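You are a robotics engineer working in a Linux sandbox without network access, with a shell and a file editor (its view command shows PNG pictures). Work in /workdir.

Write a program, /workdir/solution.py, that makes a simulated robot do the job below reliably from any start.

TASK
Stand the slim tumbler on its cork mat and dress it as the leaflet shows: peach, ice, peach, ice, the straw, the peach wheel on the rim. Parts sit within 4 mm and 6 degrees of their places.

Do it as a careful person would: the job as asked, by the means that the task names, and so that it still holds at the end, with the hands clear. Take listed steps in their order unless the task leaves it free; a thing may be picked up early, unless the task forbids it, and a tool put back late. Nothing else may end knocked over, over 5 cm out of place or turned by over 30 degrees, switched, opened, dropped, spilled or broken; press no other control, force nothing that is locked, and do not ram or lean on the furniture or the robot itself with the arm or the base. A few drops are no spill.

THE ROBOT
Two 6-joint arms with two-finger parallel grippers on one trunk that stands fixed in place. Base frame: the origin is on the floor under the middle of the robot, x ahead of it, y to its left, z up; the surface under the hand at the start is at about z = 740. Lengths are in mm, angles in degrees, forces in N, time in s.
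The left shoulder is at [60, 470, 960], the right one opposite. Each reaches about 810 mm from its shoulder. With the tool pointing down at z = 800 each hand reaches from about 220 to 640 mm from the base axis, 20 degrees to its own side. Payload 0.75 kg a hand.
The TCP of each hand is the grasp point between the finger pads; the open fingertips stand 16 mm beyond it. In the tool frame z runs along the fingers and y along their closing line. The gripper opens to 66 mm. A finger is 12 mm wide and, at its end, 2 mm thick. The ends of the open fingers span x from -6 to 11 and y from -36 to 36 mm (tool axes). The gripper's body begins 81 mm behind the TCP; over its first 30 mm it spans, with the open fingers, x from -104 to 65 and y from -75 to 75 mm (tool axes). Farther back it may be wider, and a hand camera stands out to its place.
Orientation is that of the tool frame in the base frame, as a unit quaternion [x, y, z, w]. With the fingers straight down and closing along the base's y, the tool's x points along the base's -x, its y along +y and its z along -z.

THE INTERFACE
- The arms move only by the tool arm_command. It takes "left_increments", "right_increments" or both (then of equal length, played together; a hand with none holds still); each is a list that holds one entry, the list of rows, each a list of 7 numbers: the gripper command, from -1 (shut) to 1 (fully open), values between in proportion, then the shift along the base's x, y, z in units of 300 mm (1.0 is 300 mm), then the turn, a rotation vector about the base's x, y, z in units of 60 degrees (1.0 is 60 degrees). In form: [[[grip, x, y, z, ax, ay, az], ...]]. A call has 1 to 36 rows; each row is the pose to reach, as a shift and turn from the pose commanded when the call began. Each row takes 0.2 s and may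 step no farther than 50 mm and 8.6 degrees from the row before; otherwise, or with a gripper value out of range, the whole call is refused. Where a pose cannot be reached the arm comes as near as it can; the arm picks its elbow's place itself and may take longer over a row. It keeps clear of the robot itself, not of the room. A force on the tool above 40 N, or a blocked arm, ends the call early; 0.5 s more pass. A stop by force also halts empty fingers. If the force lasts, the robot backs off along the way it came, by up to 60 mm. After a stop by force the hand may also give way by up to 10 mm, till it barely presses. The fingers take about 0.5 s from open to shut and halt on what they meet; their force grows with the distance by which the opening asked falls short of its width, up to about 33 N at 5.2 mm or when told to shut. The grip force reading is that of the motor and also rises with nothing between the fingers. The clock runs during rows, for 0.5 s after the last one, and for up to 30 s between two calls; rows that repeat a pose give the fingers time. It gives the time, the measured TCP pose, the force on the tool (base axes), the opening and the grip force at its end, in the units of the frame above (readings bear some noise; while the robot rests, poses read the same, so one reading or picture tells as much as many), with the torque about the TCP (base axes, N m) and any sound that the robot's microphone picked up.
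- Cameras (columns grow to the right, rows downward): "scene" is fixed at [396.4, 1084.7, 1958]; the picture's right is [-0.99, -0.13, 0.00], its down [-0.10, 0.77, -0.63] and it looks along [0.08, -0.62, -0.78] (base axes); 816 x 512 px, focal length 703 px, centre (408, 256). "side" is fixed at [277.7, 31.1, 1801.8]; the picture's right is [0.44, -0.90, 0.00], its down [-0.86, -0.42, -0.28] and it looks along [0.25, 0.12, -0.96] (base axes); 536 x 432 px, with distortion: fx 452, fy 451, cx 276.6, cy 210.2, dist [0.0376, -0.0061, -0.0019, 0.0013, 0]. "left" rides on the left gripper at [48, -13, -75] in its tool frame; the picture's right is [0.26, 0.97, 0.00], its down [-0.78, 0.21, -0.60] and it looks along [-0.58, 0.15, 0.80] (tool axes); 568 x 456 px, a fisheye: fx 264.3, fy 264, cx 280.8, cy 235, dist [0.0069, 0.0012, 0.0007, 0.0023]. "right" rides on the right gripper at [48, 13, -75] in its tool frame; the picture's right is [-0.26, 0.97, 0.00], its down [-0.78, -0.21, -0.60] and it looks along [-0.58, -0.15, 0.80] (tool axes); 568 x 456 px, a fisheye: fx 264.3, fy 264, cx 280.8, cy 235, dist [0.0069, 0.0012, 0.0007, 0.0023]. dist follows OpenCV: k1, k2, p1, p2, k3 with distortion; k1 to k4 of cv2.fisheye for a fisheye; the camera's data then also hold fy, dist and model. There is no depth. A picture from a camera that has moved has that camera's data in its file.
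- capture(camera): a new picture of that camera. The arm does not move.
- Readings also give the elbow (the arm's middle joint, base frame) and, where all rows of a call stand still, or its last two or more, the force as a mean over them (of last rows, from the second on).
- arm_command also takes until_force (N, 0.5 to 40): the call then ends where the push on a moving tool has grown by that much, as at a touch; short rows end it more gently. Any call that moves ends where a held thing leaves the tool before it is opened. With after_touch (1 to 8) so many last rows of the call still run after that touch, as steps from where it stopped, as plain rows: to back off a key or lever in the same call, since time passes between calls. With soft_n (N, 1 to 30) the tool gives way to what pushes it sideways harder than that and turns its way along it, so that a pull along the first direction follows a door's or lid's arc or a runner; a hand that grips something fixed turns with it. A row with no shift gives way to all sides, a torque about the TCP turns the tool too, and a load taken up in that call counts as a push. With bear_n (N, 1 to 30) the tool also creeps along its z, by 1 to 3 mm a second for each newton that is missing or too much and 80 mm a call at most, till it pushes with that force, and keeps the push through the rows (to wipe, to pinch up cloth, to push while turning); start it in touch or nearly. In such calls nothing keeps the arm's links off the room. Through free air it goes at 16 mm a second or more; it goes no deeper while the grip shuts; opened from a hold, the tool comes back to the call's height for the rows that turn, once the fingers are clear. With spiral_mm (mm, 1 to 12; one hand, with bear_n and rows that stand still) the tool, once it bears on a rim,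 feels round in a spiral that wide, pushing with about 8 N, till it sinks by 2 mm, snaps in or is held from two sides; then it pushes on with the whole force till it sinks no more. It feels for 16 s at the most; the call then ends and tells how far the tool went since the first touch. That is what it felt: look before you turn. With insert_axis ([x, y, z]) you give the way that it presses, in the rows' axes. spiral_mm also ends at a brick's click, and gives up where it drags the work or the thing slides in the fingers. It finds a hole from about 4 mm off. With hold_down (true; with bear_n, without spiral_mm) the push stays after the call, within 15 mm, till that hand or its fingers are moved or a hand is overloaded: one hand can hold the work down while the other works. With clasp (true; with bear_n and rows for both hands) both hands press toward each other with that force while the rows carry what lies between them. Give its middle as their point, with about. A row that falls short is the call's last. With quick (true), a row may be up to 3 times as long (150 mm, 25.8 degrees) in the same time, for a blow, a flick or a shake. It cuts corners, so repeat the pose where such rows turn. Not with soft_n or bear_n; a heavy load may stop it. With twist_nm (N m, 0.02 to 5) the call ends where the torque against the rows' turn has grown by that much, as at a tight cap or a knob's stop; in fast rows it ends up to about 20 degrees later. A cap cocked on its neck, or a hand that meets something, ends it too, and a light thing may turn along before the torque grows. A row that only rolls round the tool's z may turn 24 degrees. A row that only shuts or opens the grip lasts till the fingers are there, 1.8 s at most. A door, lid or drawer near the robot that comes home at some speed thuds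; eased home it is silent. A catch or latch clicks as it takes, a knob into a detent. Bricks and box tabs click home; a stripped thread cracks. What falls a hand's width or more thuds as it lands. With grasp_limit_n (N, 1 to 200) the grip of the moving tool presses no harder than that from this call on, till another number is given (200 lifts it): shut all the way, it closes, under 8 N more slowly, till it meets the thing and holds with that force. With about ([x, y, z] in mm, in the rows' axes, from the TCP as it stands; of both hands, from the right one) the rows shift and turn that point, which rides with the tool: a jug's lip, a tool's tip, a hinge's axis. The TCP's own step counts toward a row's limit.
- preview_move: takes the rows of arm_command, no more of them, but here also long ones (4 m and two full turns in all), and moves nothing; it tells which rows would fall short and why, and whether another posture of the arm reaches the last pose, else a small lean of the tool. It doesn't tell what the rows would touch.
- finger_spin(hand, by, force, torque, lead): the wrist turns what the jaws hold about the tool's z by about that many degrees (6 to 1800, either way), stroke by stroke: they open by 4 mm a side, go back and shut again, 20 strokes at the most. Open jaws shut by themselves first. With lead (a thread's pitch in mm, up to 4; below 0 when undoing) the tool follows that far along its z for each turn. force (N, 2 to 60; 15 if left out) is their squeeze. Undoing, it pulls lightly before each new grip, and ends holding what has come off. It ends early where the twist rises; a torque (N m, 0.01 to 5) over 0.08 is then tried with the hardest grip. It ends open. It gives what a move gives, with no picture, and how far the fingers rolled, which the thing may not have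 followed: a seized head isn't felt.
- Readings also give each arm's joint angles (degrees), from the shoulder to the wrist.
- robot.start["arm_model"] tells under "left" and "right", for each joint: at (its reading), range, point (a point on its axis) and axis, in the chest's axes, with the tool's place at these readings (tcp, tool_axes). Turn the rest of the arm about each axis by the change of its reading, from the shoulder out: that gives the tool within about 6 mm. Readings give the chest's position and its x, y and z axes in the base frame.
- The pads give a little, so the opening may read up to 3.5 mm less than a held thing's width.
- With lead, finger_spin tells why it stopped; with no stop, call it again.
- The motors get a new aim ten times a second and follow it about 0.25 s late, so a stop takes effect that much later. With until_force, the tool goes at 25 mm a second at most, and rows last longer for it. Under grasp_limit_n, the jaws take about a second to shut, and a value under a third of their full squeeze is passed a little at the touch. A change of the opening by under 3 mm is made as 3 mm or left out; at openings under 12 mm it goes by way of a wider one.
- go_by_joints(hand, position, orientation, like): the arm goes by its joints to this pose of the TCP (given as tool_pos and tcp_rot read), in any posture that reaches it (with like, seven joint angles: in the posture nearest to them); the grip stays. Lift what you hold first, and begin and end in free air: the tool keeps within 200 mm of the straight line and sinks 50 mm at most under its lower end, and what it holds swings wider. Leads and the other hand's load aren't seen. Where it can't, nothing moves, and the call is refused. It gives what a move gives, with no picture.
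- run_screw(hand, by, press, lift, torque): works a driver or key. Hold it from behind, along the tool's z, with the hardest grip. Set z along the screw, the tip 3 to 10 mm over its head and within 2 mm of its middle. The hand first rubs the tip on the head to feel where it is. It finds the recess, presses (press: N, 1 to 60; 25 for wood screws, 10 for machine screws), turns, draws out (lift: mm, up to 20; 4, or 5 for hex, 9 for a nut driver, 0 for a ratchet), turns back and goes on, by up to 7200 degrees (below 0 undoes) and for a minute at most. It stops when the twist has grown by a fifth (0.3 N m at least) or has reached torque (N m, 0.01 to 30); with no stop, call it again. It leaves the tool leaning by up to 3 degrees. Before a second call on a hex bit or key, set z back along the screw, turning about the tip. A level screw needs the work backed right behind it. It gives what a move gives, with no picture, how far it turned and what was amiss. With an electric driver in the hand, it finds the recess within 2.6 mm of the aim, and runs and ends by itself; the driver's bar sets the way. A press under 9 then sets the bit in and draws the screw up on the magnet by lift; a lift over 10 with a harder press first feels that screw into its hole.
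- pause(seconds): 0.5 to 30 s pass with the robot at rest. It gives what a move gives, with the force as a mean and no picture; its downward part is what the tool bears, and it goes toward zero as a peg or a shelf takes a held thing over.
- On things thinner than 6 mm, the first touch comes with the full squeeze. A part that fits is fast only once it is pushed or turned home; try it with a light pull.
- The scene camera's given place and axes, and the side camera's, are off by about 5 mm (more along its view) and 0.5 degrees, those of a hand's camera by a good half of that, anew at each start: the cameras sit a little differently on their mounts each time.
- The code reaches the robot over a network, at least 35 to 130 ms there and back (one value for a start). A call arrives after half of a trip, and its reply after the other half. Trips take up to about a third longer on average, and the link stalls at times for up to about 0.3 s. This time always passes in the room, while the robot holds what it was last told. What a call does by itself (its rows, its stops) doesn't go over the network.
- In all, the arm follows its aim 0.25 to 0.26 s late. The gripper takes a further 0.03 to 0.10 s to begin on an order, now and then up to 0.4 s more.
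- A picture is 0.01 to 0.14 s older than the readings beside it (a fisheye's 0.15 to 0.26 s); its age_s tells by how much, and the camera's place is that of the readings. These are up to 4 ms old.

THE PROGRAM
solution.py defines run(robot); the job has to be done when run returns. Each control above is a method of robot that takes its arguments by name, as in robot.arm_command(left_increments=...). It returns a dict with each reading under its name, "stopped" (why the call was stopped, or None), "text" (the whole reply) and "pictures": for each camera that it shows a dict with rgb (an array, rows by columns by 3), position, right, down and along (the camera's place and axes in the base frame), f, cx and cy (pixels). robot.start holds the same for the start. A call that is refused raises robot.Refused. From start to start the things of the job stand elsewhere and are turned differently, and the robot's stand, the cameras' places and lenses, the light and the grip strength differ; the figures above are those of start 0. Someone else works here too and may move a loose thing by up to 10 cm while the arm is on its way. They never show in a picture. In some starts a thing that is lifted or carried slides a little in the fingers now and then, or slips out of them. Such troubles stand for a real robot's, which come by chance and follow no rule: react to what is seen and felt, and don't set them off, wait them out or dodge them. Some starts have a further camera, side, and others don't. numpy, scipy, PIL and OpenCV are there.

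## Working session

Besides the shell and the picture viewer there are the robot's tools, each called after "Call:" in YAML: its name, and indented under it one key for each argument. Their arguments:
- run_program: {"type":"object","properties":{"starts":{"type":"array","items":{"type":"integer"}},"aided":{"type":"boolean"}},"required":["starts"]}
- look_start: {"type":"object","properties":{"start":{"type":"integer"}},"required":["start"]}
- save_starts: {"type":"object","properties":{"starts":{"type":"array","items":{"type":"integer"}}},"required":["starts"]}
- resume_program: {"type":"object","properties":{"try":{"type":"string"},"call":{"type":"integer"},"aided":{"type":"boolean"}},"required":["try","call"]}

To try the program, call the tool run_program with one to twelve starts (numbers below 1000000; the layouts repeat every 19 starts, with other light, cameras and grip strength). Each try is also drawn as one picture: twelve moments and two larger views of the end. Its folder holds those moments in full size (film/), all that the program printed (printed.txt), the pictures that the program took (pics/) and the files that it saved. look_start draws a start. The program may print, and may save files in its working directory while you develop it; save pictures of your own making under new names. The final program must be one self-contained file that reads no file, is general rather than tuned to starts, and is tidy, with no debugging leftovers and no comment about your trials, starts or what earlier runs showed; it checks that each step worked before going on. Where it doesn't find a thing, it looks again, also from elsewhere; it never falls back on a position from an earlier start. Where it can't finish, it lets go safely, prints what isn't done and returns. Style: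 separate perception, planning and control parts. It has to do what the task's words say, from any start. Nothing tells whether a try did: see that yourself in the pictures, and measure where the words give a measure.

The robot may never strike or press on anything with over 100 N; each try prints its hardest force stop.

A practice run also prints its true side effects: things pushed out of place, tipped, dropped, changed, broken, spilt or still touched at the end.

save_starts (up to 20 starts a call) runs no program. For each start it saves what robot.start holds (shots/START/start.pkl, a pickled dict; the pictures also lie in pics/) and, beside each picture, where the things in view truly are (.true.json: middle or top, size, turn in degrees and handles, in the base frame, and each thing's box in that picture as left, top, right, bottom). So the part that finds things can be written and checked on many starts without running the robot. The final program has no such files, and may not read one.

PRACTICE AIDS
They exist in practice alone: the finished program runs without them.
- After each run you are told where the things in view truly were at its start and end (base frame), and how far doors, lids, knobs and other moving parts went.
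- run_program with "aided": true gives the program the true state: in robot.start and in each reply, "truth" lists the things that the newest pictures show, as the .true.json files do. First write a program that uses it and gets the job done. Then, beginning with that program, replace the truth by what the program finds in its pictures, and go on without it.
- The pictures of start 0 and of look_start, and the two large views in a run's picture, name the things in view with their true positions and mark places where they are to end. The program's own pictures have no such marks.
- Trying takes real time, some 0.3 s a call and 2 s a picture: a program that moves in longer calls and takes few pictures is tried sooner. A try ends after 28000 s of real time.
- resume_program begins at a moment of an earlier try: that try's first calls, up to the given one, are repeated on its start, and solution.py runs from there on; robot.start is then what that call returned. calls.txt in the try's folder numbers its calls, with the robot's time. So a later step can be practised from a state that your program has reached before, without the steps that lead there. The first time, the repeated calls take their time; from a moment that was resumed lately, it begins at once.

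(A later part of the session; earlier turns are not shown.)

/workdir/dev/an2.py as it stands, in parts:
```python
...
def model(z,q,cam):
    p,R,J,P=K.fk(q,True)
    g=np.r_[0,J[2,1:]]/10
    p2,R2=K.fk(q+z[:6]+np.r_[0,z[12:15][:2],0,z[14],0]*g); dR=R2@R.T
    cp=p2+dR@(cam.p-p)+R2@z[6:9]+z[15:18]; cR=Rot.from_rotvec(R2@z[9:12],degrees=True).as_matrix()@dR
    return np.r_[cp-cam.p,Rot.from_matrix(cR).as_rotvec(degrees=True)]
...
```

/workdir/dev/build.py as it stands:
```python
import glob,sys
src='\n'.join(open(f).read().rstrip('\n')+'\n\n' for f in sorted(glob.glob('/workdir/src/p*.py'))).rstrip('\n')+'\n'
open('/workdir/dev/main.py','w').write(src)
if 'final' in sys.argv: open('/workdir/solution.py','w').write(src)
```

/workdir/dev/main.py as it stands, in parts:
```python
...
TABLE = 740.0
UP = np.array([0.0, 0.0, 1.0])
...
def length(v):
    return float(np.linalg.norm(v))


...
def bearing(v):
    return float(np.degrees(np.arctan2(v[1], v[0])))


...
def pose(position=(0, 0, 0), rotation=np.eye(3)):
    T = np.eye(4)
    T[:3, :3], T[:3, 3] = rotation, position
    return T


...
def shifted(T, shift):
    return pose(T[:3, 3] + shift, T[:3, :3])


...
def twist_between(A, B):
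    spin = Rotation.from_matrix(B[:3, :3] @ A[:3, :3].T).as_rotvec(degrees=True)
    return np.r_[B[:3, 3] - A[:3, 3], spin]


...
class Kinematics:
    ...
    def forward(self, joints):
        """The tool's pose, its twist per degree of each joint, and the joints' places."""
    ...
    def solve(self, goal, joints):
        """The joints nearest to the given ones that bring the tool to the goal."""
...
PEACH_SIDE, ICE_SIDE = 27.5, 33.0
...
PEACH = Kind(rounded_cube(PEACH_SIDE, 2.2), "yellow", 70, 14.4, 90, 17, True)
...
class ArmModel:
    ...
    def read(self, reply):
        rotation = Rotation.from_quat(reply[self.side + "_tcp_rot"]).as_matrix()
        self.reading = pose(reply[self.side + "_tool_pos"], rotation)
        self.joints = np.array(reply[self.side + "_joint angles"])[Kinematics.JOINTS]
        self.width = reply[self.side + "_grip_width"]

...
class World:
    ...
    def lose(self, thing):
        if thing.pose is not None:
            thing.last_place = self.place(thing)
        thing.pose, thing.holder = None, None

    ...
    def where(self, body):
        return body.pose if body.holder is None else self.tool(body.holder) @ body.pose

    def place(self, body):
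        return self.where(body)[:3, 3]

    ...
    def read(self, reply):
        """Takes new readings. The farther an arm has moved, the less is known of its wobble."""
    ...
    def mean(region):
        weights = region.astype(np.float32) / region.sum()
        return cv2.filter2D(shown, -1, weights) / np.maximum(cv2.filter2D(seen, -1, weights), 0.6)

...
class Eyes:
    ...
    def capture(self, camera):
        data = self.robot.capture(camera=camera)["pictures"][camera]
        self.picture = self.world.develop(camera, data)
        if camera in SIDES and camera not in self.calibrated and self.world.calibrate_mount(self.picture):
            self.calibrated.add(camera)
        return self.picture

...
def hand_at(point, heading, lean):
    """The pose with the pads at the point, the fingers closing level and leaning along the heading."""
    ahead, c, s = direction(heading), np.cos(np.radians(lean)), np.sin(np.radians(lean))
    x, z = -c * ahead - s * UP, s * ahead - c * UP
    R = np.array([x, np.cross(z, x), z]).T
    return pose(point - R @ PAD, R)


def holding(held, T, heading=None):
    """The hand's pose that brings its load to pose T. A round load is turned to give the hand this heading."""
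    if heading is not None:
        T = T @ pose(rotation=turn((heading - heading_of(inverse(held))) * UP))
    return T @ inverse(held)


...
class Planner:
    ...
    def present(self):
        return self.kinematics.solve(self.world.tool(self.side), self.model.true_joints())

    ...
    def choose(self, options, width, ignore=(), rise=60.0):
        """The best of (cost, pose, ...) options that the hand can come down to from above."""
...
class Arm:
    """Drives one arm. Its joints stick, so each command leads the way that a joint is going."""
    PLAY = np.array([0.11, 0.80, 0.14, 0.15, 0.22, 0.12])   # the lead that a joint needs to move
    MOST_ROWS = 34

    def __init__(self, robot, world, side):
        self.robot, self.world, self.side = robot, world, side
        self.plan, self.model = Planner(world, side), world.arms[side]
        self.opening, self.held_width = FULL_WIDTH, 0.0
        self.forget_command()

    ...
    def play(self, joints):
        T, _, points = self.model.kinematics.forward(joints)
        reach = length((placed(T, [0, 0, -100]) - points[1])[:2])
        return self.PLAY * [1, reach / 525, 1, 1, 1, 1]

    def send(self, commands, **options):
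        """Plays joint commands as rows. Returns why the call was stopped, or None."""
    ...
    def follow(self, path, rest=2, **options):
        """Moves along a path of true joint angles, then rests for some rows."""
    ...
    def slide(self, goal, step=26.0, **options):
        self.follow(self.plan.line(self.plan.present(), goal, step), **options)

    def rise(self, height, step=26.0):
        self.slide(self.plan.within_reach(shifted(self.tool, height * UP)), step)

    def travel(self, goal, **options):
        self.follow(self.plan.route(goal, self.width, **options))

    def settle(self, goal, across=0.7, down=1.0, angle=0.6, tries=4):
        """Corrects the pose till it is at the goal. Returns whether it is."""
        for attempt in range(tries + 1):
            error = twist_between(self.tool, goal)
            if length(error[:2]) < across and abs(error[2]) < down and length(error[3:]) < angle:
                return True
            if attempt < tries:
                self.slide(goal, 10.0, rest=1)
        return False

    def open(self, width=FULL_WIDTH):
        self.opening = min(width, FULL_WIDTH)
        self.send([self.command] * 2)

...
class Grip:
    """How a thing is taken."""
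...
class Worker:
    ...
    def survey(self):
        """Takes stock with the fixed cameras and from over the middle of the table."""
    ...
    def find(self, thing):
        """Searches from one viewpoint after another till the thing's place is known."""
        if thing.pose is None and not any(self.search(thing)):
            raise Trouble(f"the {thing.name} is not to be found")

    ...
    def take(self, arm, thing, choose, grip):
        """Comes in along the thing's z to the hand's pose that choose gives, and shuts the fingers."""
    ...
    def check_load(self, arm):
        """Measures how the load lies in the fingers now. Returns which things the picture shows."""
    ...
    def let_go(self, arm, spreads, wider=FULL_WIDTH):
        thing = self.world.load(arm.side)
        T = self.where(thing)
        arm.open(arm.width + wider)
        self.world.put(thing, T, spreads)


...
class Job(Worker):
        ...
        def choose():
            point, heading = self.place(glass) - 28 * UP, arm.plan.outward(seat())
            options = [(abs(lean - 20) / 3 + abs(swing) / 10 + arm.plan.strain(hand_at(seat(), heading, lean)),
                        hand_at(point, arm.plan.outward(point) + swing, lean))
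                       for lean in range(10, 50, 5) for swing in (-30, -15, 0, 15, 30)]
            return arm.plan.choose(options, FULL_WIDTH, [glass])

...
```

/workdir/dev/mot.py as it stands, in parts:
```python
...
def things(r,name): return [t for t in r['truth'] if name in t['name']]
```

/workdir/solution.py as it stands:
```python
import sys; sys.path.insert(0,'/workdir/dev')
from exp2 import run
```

```bash
cd /workdir && cat > dev/exp2.py <<'E'
import harness
from main import *
out=[]
def entry(robot):
    job=Job(robot); job.survey(); W=job.world; arm=job.left; K=arm.model.kinematics
    rng=np.random.default_rng(1); old=Arm.PLAY.copy(); new=np.array([0.12,0.9,0.2,0.2,0.27,0.2])
    def plain(G,rows=1):
        q=arm.plan.present(); g=K.solve(G,q); arm.follow([q+(g-q)*(k+1)/rows for k in range(rows)],rest=1)
    def slow(G):
        q=arm.plan.present(); g=K.solve(G,q); step=g-q; play=arm.play(g)
        lead=np.clip(arm.lead+step*play/0.025,-play,play); d=step+lead-arm.lead; arm.lead=lead; c=arm.command
        arm.send([c+d*f for f in (.4,.7,.9,1,1)])
    def frozen(G):
        q=arm.plan.present(); T,J,_=K.forward(q); e=twist_between(arm.tool,G); w=np.array([1,1,.6,1.3,1.3,1.3])
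        best=None
        for mask in itertools.product((0,1),repeat=3):
            free=np.r_[mask,1,1,1].astype(bool); s=np.zeros(6); s[free]=np.linalg.lstsq(J[:,free]*w[:,None],e*w,rcond=None)[0]
            rev=(s*arm.lead<0); cost=np.sum(((J@s-e)*w)**2)+(rev[:3]*[0.2,2.5,0.6]).sum()+(free[:3]*[0.05,0.6,0.3]).sum()
            if best is None or cost<best[0]: best=(cost,s)
        arm.follow([q+best[1]],rest=1)
    V={'old':(old,plain),'new':(new,plain),'new70':(new*.7,plain),'slow':(new,slow),'slow80':(new*.8,slow),'frozen':(old,frozen)}
    res={k:[] for k in V}
    for rep in range(10):
        p,h,l=[((570,245,1000),0,18),((430,60,930),-100,18)][rep//5]
        for name,(P,fn) in V.items():
            Arm.PLAY=P; G=hand_at(np.array(p,float)+rng.normal(0,5,3),h,l)
            arm.travel(shifted(G,22*UP+np.r_[rng.normal(0,2,2),0])); arm.slide(G,10); E=[]
            for i in range(5):
                e=twist_between(arm.tool,G); E.append([length(e[:2]),abs(e[2]),length(e[3:])])
                if E[-1][0]<0.7 and E[-1][1]<1.5 and E[-1][2]<0.8 or i==4: break
                fn(G)
            res[name].append(np.array(E))
    for k,v in res.items():
        later=np.vstack([e[1:] for e in v]); out.append(f"{k} tries {[len(e)-1 for e in v]} first {np.mean([e[0] for e in v],0)} later mean {later.mean(0)} max {later.max(0)} end {np.mean([e[-1] for e in v],0)}")
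def run(robot):
    harness.QUIET=True; harness.run(robot,entry); print('\n'.join(out))
E
```

```text
(no output)
```

Call:
run_program:
  starts: [0,7]
  aided: true

```text
start 0: the program ran to its end; ended at 397 s after 296 calls; force stops 0; side effects: none; picture: runs/015_start0/film.png
truly, at the start (base frame, mm): rimmed cork mat middle [588.0, 239.0, 745.0], turned -75.0 degrees; slim sugared tumbler middle [538.0, 382.0, 820.0], turned -92.0 degrees; peach piece middle [418.0, 125.0, 764.0], turned -91.0 degrees; ice block middle [678.0, 501.0, 760.0], turned -112.0 degrees; peach piece middle [456.0, 69.0, 764.0], turned -111.0 degrees; ice block middle [647.0, 450.0, 760.0], turned -126.0 degrees; peach wheel middle [418.0, 17.0, 786.0], turned -103.0 degrees; striped straw middle [611.0, -86.0, 841.0], turned -90.0 degrees; garnish board middle [430.0, 65.0, 761.0], turned -103.0 degrees
truly, at the end (base frame, mm): rimmed cork mat middle [588.0, 239.0, 745.0], turned -75.0 degrees; slim sugared tumbler middle [538.0, 382.0, 820.0], turned -92.0 degrees; peach piece middle [418.0, 125.0, 764.0], turned -91.0 degrees; ice block middle [678.0, 501.0, 760.0], turned -112.0 degrees; peach piece middle [456.0, 69.0, 764.0], turned -111.0 degrees; ice block middle [647.0, 450.0, 760.0], turned -126.0 degrees; peach wheel middle [418.0, 17.0, 786.0], turned -103.0 degrees; striped straw middle [611.0, -86.0, 841.0], turned -90.0 degrees; garnish board middle [430.0, 65.0, 761.0], turned -103.0 degrees; wooden straw stand middle [609.0, -84.0, 765.0], turned -90.0 degrees; peach cube middle [349.0, -549.0, 753.0], turned -105.0 degrees; cocktail cherry middle [396.0, -561.0, 753.0], turned -78.0 degrees; square fruit dish middle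 [366.0, -579.0, 746.0], turned -105.0 degrees; peach cube middle [383.0, -609.0, 753.0], turned -87.0 degrees
calls 296 pics 1 cpu 6
old tries [1, 1, 2, 4, 2, 4, 4, 4, 2, 4] first [1.7 2.3 0.4] later mean [1.2 1.3 0.5] max [2.5 4.  0.8] end [0.8 0.6 0.4]
new tries [4, 4, 4, 4, 0, 4, 4, 0, 4, 4] first [1.1 1.7 0.4] later mean [1.5 1.8 0.5] max [2.9 4.5 1. ] end [1.3 2.  0.5]
new70 tries [2, 3, 1, 4, 1, 4, 4, 1, 4, 4] first [1.7 3.  0.4] later mean [1.2 1.5 0.3] max [2.1 3.2 0.9] end [0.9 0.9 0.3]
slow tries [4, 4, 4, 4, 4, 2, 2, 3, 4, 4] first [1.9 3.1 0.6] later mean [1.4 1.9 0.5] max [3.7 5.  1.2] end [1.2 1.9 0.5]
slow80 tries [1, 0, 0, 4, 0, 4, 4, 4, 4, 4] first [1.2 1.4 0.4] later mean [1.6 0.8 0.5] max [2.7 2.8 1.1] end [0.8 0.4 0.3]
frozen tries [0, 0, 1, 4, 3, 3, 4, 4, 4, 2] first [2.  2.7 0.5] later mean [1.2 1.5 0.5] max [2.3 3.4 1.1] end [0.5 0.8 0.4]

start 7: the program ran to its end; ended at 405 s after 296 calls; force stops 0; side effects: none; picture: runs/015_start7/film.png
truly, at the start (base frame, mm): rimmed cork mat middle [543.0, 218.0, 745.0], turned -120.0 degrees; slim sugared tumbler middle [612.0, 392.0, 820.0], turned -141.0 degrees; peach piece middle [388.0, 139.0, 764.0], turned -111.0 degrees; ice block middle [515.0, 537.0, 760.0], turned -92.0 degrees; peach piece middle [405.0, 74.0, 764.0], turned -131.0 degrees; ice block middle [504.0, 479.0, 760.0], turned -106.0 degrees; peach wheel middle [351.0, 37.0, 786.0], turned -123.0 degrees; striped straw middle [469.0, -64.0, 841.0], turned -137.0 degrees; garnish board middle [378.0, 79.0, 761.0], turned -123.0 degrees; wooden straw stand middle [469.0, -61.0, 765.0], turned -137.0 degrees; steel ice pan middle [512.0, 509.0, 746.0], turned -100.0 degrees
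truly, at the end (base frame, mm): rimmed cork mat middle [543.0, 218.0, 745.0], turned -120.0 degrees; slim sugared tumbler middle [612.0, 392.0, 820.0], turned -141.0 degrees; peach piece middle [388.0, 139.0, 764.0], turned -111.0 degrees; ice block middle [515.0, 537.0, 760.0], turned -92.0 degrees; peach piece middle [405.0, 74.0, 764.0], turned -131.0 degrees; ice block middle [504.0, 479.0, 760.0], turned -106.0 degrees; peach wheel middle [351.0, 37.0, 786.0], turned -123.0 degrees; striped straw middle [469.0, -64.0, 841.0], turned -137.0 degrees; garnish board middle [378.0, 79.0, 761.0], turned -123.0 degrees; wooden straw stand middle [469.0, -61.0, 765.0], turned -137.0 degrees; peach cube middle [349.0, -548.0, 753.0], turned -105.0 degrees; cocktail cherry middle [396.0, -561.0, 753.0], turned -78.0 degrees; square fruit dish middle [366.0, -579.0, 746.0], turned -105.0 degrees; peach cube middle [384.0, -609.0, 753.0], turned -87.0 degrees; leaflet middle [863.0, 165.0, 873.0], turned -112.0 degrees
calls 296 pics 1 cpu 7
old tries [4, 3, 2, 4, 1, 2, 2, 2, 1, 1] first [1.5 2.2 0.3] later mean [1.1 0.6 0.3] max [2.8 1.7 0.7] end [0.7 0.5 0.3]
new tries [4, 0, 4, 4, 4, 1, 4, 4, 4, 4] first [1.6 2.  0.3] later mean [1.6 2.  0.5] max [3.  4.5 0.9] end [1.3 1.8 0.4]
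new70 tries [3, 0, 4, 4, 4, 3, 4, 2, 4, 4] first [1.6 2.8 0.4] later mean [1.4 1.5 0.3] max [2.9 3.5 0.9] end [1.3 1.2 0.4]
slow tries [4, 4, 4, 4, 4, 4, 4, 1, 4, 4] first [2.1 1.4 0.4] later mean [1.4 1.7 0.5] max [3.3 5.9 1.1] end [1.5 2.1 0.5]
slow80 tries [0, 1, 4, 2, 2, 2, 4, 1, 4, 4] first [1.6 1.5 0.3] later mean [1.3 1.1 0.4] max [2.8 2.8 0.7] end [0.8 0.6 0.3]
frozen tries [0, 4, 3, 4, 2, 3, 4, 4, 0, 1] first [1.8 2.  0.3] later mean [1.1 1.2 0.6] max [2.5 3.1 1.1] end [0.6 0.7 0.5]
```

```bash
cd /workdir && python - <<'E'
p='src/p5_control.py'; s=open(p).read()
s=s.replace("[0.11, 0.80, 0.14, 0.15, 0.22, 0.12]","[0.10, 0.72, 0.13, 0.13, 0.18, 0.11]")
a=s.index("    def settle("); b=s.index("    def open(")
s=s[:a]+'''    def settle(self, goal, across=0.6, down=1.2, angle=0.6, tries=7):
        """Corrects the pose till it is at the goal, asking a little less with each try."""
        for attempt in range(tries):
            error = twist_between(self.tool, goal) / (1 + 0.15 * attempt)
            if length(error[:2]) < across and abs(error[2]) < down and length(error[3:]) < angle:
                return
            self.slide(goal, 10.0, rest=1)

'''+s[b:]
open(p,'w').write(s)
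E
python dev/build.py
cat > dev/exp2.py <<'E'
import harness
from main import *
out=[]
def entry(robot):
    job=Job(robot); job.survey(); W=job.world; arm=job.left
    def tr(key,near=None):
        T=[t for t in robot.capture(camera='left')['truth'] if any(k in t['name'] for k in key.split(',')) and (near is None or length(np.array(t['centre'][:2])-near[:2])<70)]
        return ' | '.join(f"{t['name'].split()[0]} {t['centre']} y{t['yaw']} t{t['tilt']} {t['foot_top_z']}".replace('.0','') for t in sorted(T,key=lambda t:t['centre'][2]))
    wheel=job.wheel; job.find(wheel)
    T=W.where(wheel); ch=lambda: arm.plan.choose([(0,W.where(wheel)@hand_at(12*UP,f,20)) for f in (0,180)],34,[wheel],rise=40)
    job.take(arm,wheel,ch,Grip(2,34,7,13)); out.append(f"wheel w {arm.width} ff {[l[2].get('left_finger_force') for l in robot.log[-3:]]}"); G=arm.tool
    arm.rise(35,8); out.append(tr('wheel')); arm.slide(G,5); job.let_go(arm,[2]*6,14); arm.rise(50); out.append(tr('wheel'))
    spot=job.place(job.mat)*[1,1,0]+[-115,10,TABLE]; z=0
    for name in ('peach 1','ice 1','peach 2','ice 2'):
        th=job.things[name]; job.find(th); grip=Grip(3,44,PEACH_SIDE,10) if th.kind is PEACH else Grip(6,52,ICE_SIDE,13)
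        ch=lambda: arm.plan.choose([(0,hand_at(job.place(th)+4*UP,bearing(W.where(th)[:3,0])+q,18)) for q in (0,90,180,270)],grip.opening,[th])
        job.take(arm,th,ch,grip); w=arm.width; ff=robot.log[-1][2]['left_finger_force']; arm.rise(45); job.check_load(arm)
        h=29 if th.kind is PEACH else 34; G=holding(th.pose,pose(spot+(z+h/2+2.5)*UP),-20); z+=h-1
        arm.travel(shifted(G,150*UP-z*UP)); arm.slide(shifted(G,15*UP)); arm.settle(shifted(G,15*UP)); arm.slide(G,4); arm.settle(G,down=2.5)
        out.append(f'{name} w {w} ff {ff} held '+tr('piece,ice b',spot))
        arm.open(arm.width+6); W.lose(th); job.done.add(th); arm.open(); arm.rise(150-z,10); robot.pause(seconds=3); out.append('   after '+tr('piece,ice b',spot))
def run(robot):
    harness.QUIET=True; harness.run(robot,entry); print('\n'.join(out))
E
```

```text
(no output)
```

Call:
run_program:
  starts: [0,4]
  aided: true

```text
start 0: the program ran to its end; ended at 90 s after 62 calls; force stops 0; side effects: pg wheel broken; picture: runs/016_start0/film.png
truly, at the start (base frame, mm): rimmed cork mat middle [588.0, 239.0, 745.0], turned -75.0 degrees; slim sugared tumbler middle [538.0, 382.0, 820.0], turned -92.0 degrees; peach piece middle [418.0, 125.0, 764.0], turned -91.0 degrees; ice block middle [678.0, 501.0, 760.0], turned -112.0 degrees; peach piece middle [456.0, 69.0, 764.0], turned -111.0 degrees; ice block middle [647.0, 450.0, 760.0], turned -126.0 degrees; peach wheel middle [418.0, 17.0, 786.0], turned -103.0 degrees; striped straw middle [611.0, -86.0, 841.0], turned -90.0 degrees; garnish board middle [430.0, 65.0, 761.0], turned -103.0 degrees
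truly, at the end (base frame, mm): rimmed cork mat middle [588.0, 239.0, 745.0], turned -75.0 degrees; slim sugared tumbler middle [538.0, 382.0, 820.0], turned -92.0 degrees; peach piece middle [418.0, 124.0, 764.0], turned -91.0 degrees; ice block middle [678.0, 501.0, 760.0], turned -112.0 degrees; peach piece middle [476.0, 250.0, 754.0], turned -20.0 degrees; ice block middle [647.0, 450.0, 760.0], turned -126.0 degrees; peach wheel middle [420.0, 15.0, 786.0], turned -104.0 degrees; striped straw middle [611.0, -86.0, 841.0], turned -90.0 degrees; steel ice pan middle [665.0, 475.0, 746.0], turned -120.0 degrees; peach cube middle [349.0, -549.0, 753.0], turned -105.0 degrees; cocktail cherry middle [396.0, -561.0, 753.0], turned -78.0 degrees; square fruit dish middle [366.0, -579.0, 746.0], turned -105.0 degrees; leaflet middle [874.0, 166.0, 873.0], turned -107.0 degrees; peach cube middle [383.0, -609.0, 753.0], turned -87.0 degrees; wooden straw stand middle [609.0, -84.0, 765.0], turned -90.0 degrees
Traceback (most recent call last):
  File "/workdir/dev/harness.py", line 23, in run
    try: (entry or main.run)(r)
         ~~~~~~~~~~~~~~~~~~~^^^
  File "/workdir/dev/exp2.py", line 17, in entry
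    job.take(arm,th,ch,grip); w=arm.width; ff=robot.log[-1][2]['left_finger_force']; arm.rise(45); job.check_load(arm)
    ~~~~~~~~^^^^^^^^^^^^^^^^
  File "/workdir/dev/main.py", line 1138, in take
    grasp = inverse(self.where(thing)) @ choose()
                                         ~~~~~~^^
  File "/workdir/dev/exp2.py", line 16, in <lambda>
    ch=lambda: arm.plan.choose([(0,hand_at(job.place(th)+4*UP,bearing(W.where(th)[:3,0])+q,18)) for q in (0,90,180,270)],grip.opening,[th])
               ~~~~~~~~~~~~~~~^^^^^^^^^^^^^^^^^^^^^^^^^^^^^^^^^^^^^^^^^^^^^^^^^^^^^^^^^^^^^^^^^^^^^^^^^^^^^^^^^^^^^^^^^^^^^^^^^^^^^^^^^^^^^
  File "/workdir/dev/main.py", line 895, in choose
    raise Trouble("no pose is in reach and clear")
main.Trouble: no pose is in reach and clear
calls 62 pics 17 cpu 6
wheel w 4.2 ff [None, 4.5, 4.5]
peach [416, 18, 817] y-104 t0 [792, 842]
peach [420, 15, 786] y-104 t0 [761, 811]
peach 1 w 26.4 ff 4.8 held peach [476, 250, 755] y-20 t0 [741, 770]
   after peach [476, 250, 754] y-20 t0 [740, 769]

start 4: the program ran to its end; ended at 226 s after 172 calls; force stops 0; side effects: none; picture: runs/016_start4/film.png
truly, at the start (base frame, mm): rimmed cork mat middle [574.0, 240.0, 745.0], turned -114.0 degrees; slim sugared tumbler middle [684.0, 384.0, 820.0], turned -123.0 degrees; peach piece middle [458.0, 144.0, 764.0], turned -99.0 degrees; ice block middle [592.0, 536.0, 760.0], turned -95.0 degrees; peach piece middle [489.0, 84.0, 764.0], turned -119.0 degrees; ice block middle [578.0, 479.0, 760.0], turned -109.0 degrees; peach wheel middle [444.0, 37.0, 786.0], turned -111.0 degrees; striped straw middle [574.0, -179.0, 841.0], turned -74.0 degrees; garnish board middle [462.0, 84.0, 761.0], turned -111.0 degrees;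 wooden straw stand middle [571.0, -178.0, 765.0], turned -74.0 degrees; steel ice pan middle [587.0, 508.0, 746.0], turned -103.0 degrees
truly, at the end (base frame, mm): rimmed cork mat middle [574.0, 240.0, 745.0], turned -114.0 degrees; slim sugared tumbler middle [684.0, 384.0, 820.0], turned -123.0 degrees; peach piece middle [462.0, 247.0, 815.0], turned 160.0 degrees; ice block middle [461.0, 248.0, 846.0], turned 155.0 degrees; peach piece middle [462.0, 250.0, 754.0], turned -21.0 degrees; ice block middle [461.0, 251.0, 785.0], turned 154.0 degrees; peach wheel middle [446.0, 36.0, 786.0], turned -111.0 degrees; striped straw middle [574.0, -179.0, 841.0], turned -74.0 degrees; garnish board middle [462.0, 84.0, 761.0], turned -111.0 degrees; steel ice pan middle [587.0, 508.0, 746.0], turned -103.0 degrees; peach cube middle [349.0, -548.0, 753.0], turned -105.0 degrees; cocktail cherry middle [396.0, -561.0, 753.0], turned -78.0 degrees; wooden straw stand middle [571.0, -178.0, 765.0], turned -74.0 degrees; square fruit dish middle [366.0, -579.0, 746.0], turned -105.0 degrees; peach cube middle [384.0, -609.0, 753.0], turned -87.0 degrees; leaflet middle [872.0, 167.0, 873.0], turned -107.0 degrees
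calls 172 pics 37 cpu 9
wheel w 9.1 ff [0.0, 2.8, 3.5]
peach [444, 37, 819] y-111 t0 [794, 843]
peach [446, 36, 786] y-111 t0 [761, 811]
peach 1 w 26.9 ff 3.2 held peach [461, 250, 757] y-20 t0 [743, 772]
   after peach [462, 250, 754] y-21 t0 [740, 769]
ice 1 w 30.7 ff 5.5 held peach [462, 250, 754] y-21 t0 [740, 769] | ice [461, 249, 789] y153 t3 [771, 806]
   after peach [462, 250, 754] y-21 t0 [740, 769] | ice [461, 251, 785] y154 t7 [765, 805]
peach 2 w 26.6 ff 4.0 held peach [462, 250, 754] y-21 t0 [740, 769] | ice [461, 251, 785] y154 t7 [765, 805] | peach [460, 249, 816] y160 t1 [801, 831]
   after peach [462, 250, 754] y-21 t0 [740, 769] | ice [461, 251, 785] y154 t7 [765, 805] | peach [462, 247, 815] y161 t3 [800, 831]
ice 2 w 30.7 ff 3.5 held peach [462, 250, 754] y-21 t0 [740, 769] | ice [461, 251, 785] y154 t7 [765, 805] | peach [462, 247, 815] y161 t3 [800, 831] | ice [459, 249, 849] y156 t11 [828, 870]
   after peach [462, 250, 754] y-21 t0 [740, 769] | ice [461, 251, 785] y154 t7 [765, 805] | peach [462, 247, 815] y160 t3 [800, 831] | ice [461, 248, 846] y155 t5 [827, 865]
```

```bash
cd /workdir && ls && ls src dev runs | head -100 && wc -l src/*.py && cat src/p1_geometry.py
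```

```text
dev
pics
runs
shots
solution.py
src
start0
tmp
dev:
__pycache__
an1.py
an2.py
an3.py
an4.py
an5.py
an6.py
an7.py
an8.py
build.py
dr.py
edge.py
exp1.py
exp2.py
fr.py
fr2.py
geo.py
harness.py
ho.py
ice1.py
ice2.py
ice3.py
ice4.py
kin.py
lg.py
main.py
montage.py
mot.py
replay.py
shapes.py
show.py
showlog.py
stub.py
t1.py
t2.py
t3.py
t4.py
t5.py
tr.py
util.py
w1.py

runs:
002_start11
003_start1
004_start1
005_start7
006_start2
007_start0
007_start1
007_start3
007_start4
007_start5
007_start6
008_start4
009_start4
010_start12
011_start12
012_start0
013_start0
014_start0
014_start4
014_start7
015_start0
015_start7
016_start0
016_start4

src:
p1_geometry.py
p2_perception.py
p3_eyes.py
p4_planning.py
p5_control.py
p6_job.py
  154 src/p1_geometry.py
  544 src/p2_perception.py
   44 src/p3_eyes.py
  183 src/p4_planning.py
   94 src/p5_control.py
  361 src/p6_job.py
 1380 total
"""Dresses the peach drink glass: tumbler on its mat, peach, ice, peach, ice, straw, wheel.

Perception fits the outlines of the things to the pictures. One Kalman filter holds their
poses together with the errors of the cameras and of the arms' readings. Planning picks
hand poses that are in reach and clear of the things. Control drives the soft arms to
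such poses. The job runs the steps, checks each one and repeats what went wrong.

Lengths are in mm and angles in degrees. A pose is a 4x4 matrix. A twist is a small shift
and a small turn about the pose's own origin.
"""
import itertools
from collections import defaultdict
from dataclasses import dataclass

import cv2
import numpy as np
from scipy.ndimage import map_coordinates
from scipy.spatial.transform import Rotation

# ======================================================================================
# Geometry
# ======================================================================================

TABLE = 740.0
UP = np.array([0.0, 0.0, 1.0])
SIDES = ("left", "right")


def unit(v):
    v = np.asarray(v, float)
    return v / np.maximum(np.linalg.norm(v, axis=-1, keepdims=True), 1e-12)


def length(v):
    return float(np.linalg.norm(v))


def wrapped(angle, period=360.0):
    return (angle + period / 2) % period - period / 2


def bearing(v):
    return float(np.degrees(np.arctan2(v[1], v[0])))


def direction(heading):
    return np.array([np.cos(np.radians(heading)), np.sin(np.radians(heading)), 0.0])


def angle_between(a, b):
    return float(np.degrees(np.arccos(np.clip(unit(a) @ unit(b), -1, 1))))


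def turn(vector):
    return cv2.Rodrigues(np.radians(np.asarray(vector, float)))[0]


def turn_onto(a, b):
    """The smallest rotation that brings direction a onto direction b."""
    return turn(unit(np.cross(a, b)) * angle_between(a, b))


def from_axes(axes):
    u, _, vt = np.linalg.svd(np.array(axes, float).T)
    return u @ vt


def pose(position=(0, 0, 0), rotation=np.eye(3)):
    T = np.eye(4)
    T[:3, :3], T[:3, 3] = rotation, position
    return T


def inverse(T):
    return pose(-T[:3, :3].T @ T[:3, 3], T[:3, :3].T)


def placed(T, points):
    return np.asarray(points, float) @ T[:3, :3].T + T[:3, 3]


def shifted(T, shift):
    return pose(T[:3, 3] + shift, T[:3, :3])


def nudged(T, twist):
    return pose(T[:3, 3] + twist[:3], turn(twist[3:]) @ T[:3, :3])


def twist_between(A, B):
    spin = Rotation.from_matrix(B[:3, :3] @ A[:3, :3].T).as_rotvec(degrees=True)
    return np.r_[B[:3, 3] - A[:3, 3], spin]


def twists_at(offset, twists):
    """Twists (as columns) of a rigid body, told about a point that lies offset away."""
    swing = np.cross(np.radians(twists[3:].T), offset).T
    return np.vstack([twists[:3] + swing, twists[3:]])


def ring(radius, z, count=48):
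    return np.array([radius * direction(a) + z * UP for a in np.arange(count) * 360 / count])


def rounded_rectangle(a, b, radius, z):
    corners = [(1, 1), (-1, 1), (-1, -1), (1, -1)]
    return np.array([[sx * (a / 2 - radius), sy * (b / 2 - radius), z] + radius * direction(90 * k + s)
                     for k, (sx, sy) in enumerate(corners) for s in np.linspace(0, 90, 5)])


def rounded_cube(side, radius):
    layers = []
    for sign, slope in itertools.product((-1, 1), np.radians([0, 30, 60, 90])):
        inset = radius * (1 - np.cos(slope))
        z = sign * (side / 2 - radius * (1 - np.sin(slope)))
        layers.append(rounded_rectangle(side - 2 * inset, side - 2 * inset, radius - inset, z))
    return np.vstack(layers)


class Kinematics:
    """One arm's six joints, from the model that the robot gives."""
    JOINTS = [0, 1, 3, 4, 5, 6]

    def __init__(self, start, side):
        model, chest = start["arm_model"][side], np.array(start["chest position"])
        self.rest = np.array(model["at"])[self.JOINTS]
        self.limits = np.array(model["range"])[self.JOINTS]
        self.points = np.array(model["point"])[self.JOINTS] + chest
        self.axes = unit(np.array(model["axis"])[self.JOINTS])
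        self.rest_pose = pose(np.array(model["tcp"]) + chest, from_axes(model["tool_axes"]))
        self.shoulder = self.points[1]

    def forward(self, joints):
        """The tool's pose, its twist per degree of each joint, and the joints' places."""
        T, axes, points = np.eye(4), [], []
        for axis, point, angle in zip(self.axes, self.points, joints - self.rest):
            axes.append(T[:3, :3] @ axis)
            points.append(placed(T, point))
            R = turn(axis * angle)
            T = T @ pose(point - R @ point, R)
        T, axes, points = T @ self.rest_pose, np.array(axes), np.array(points)
        return T, np.vstack([np.radians(np.cross(axes, T[:3, 3] - points)).T, axes.T]), points

    def solve(self, goal, joints):
        """The joints nearest to the given ones that bring the tool to the goal."""
        joints = np.array(joints, float)
        for _ in range(40):
            T, J, _ = self.forward(joints)
            step = np.linalg.solve(J.T @ J + 1e-4 * np.eye(6), J.T @ twist_between(T, goal))
            joints += step * min(1.0, 15 / max(abs(step).max(), 1e-9))
            if abs(step).max() < 1e-3:
                break
        return joints
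```

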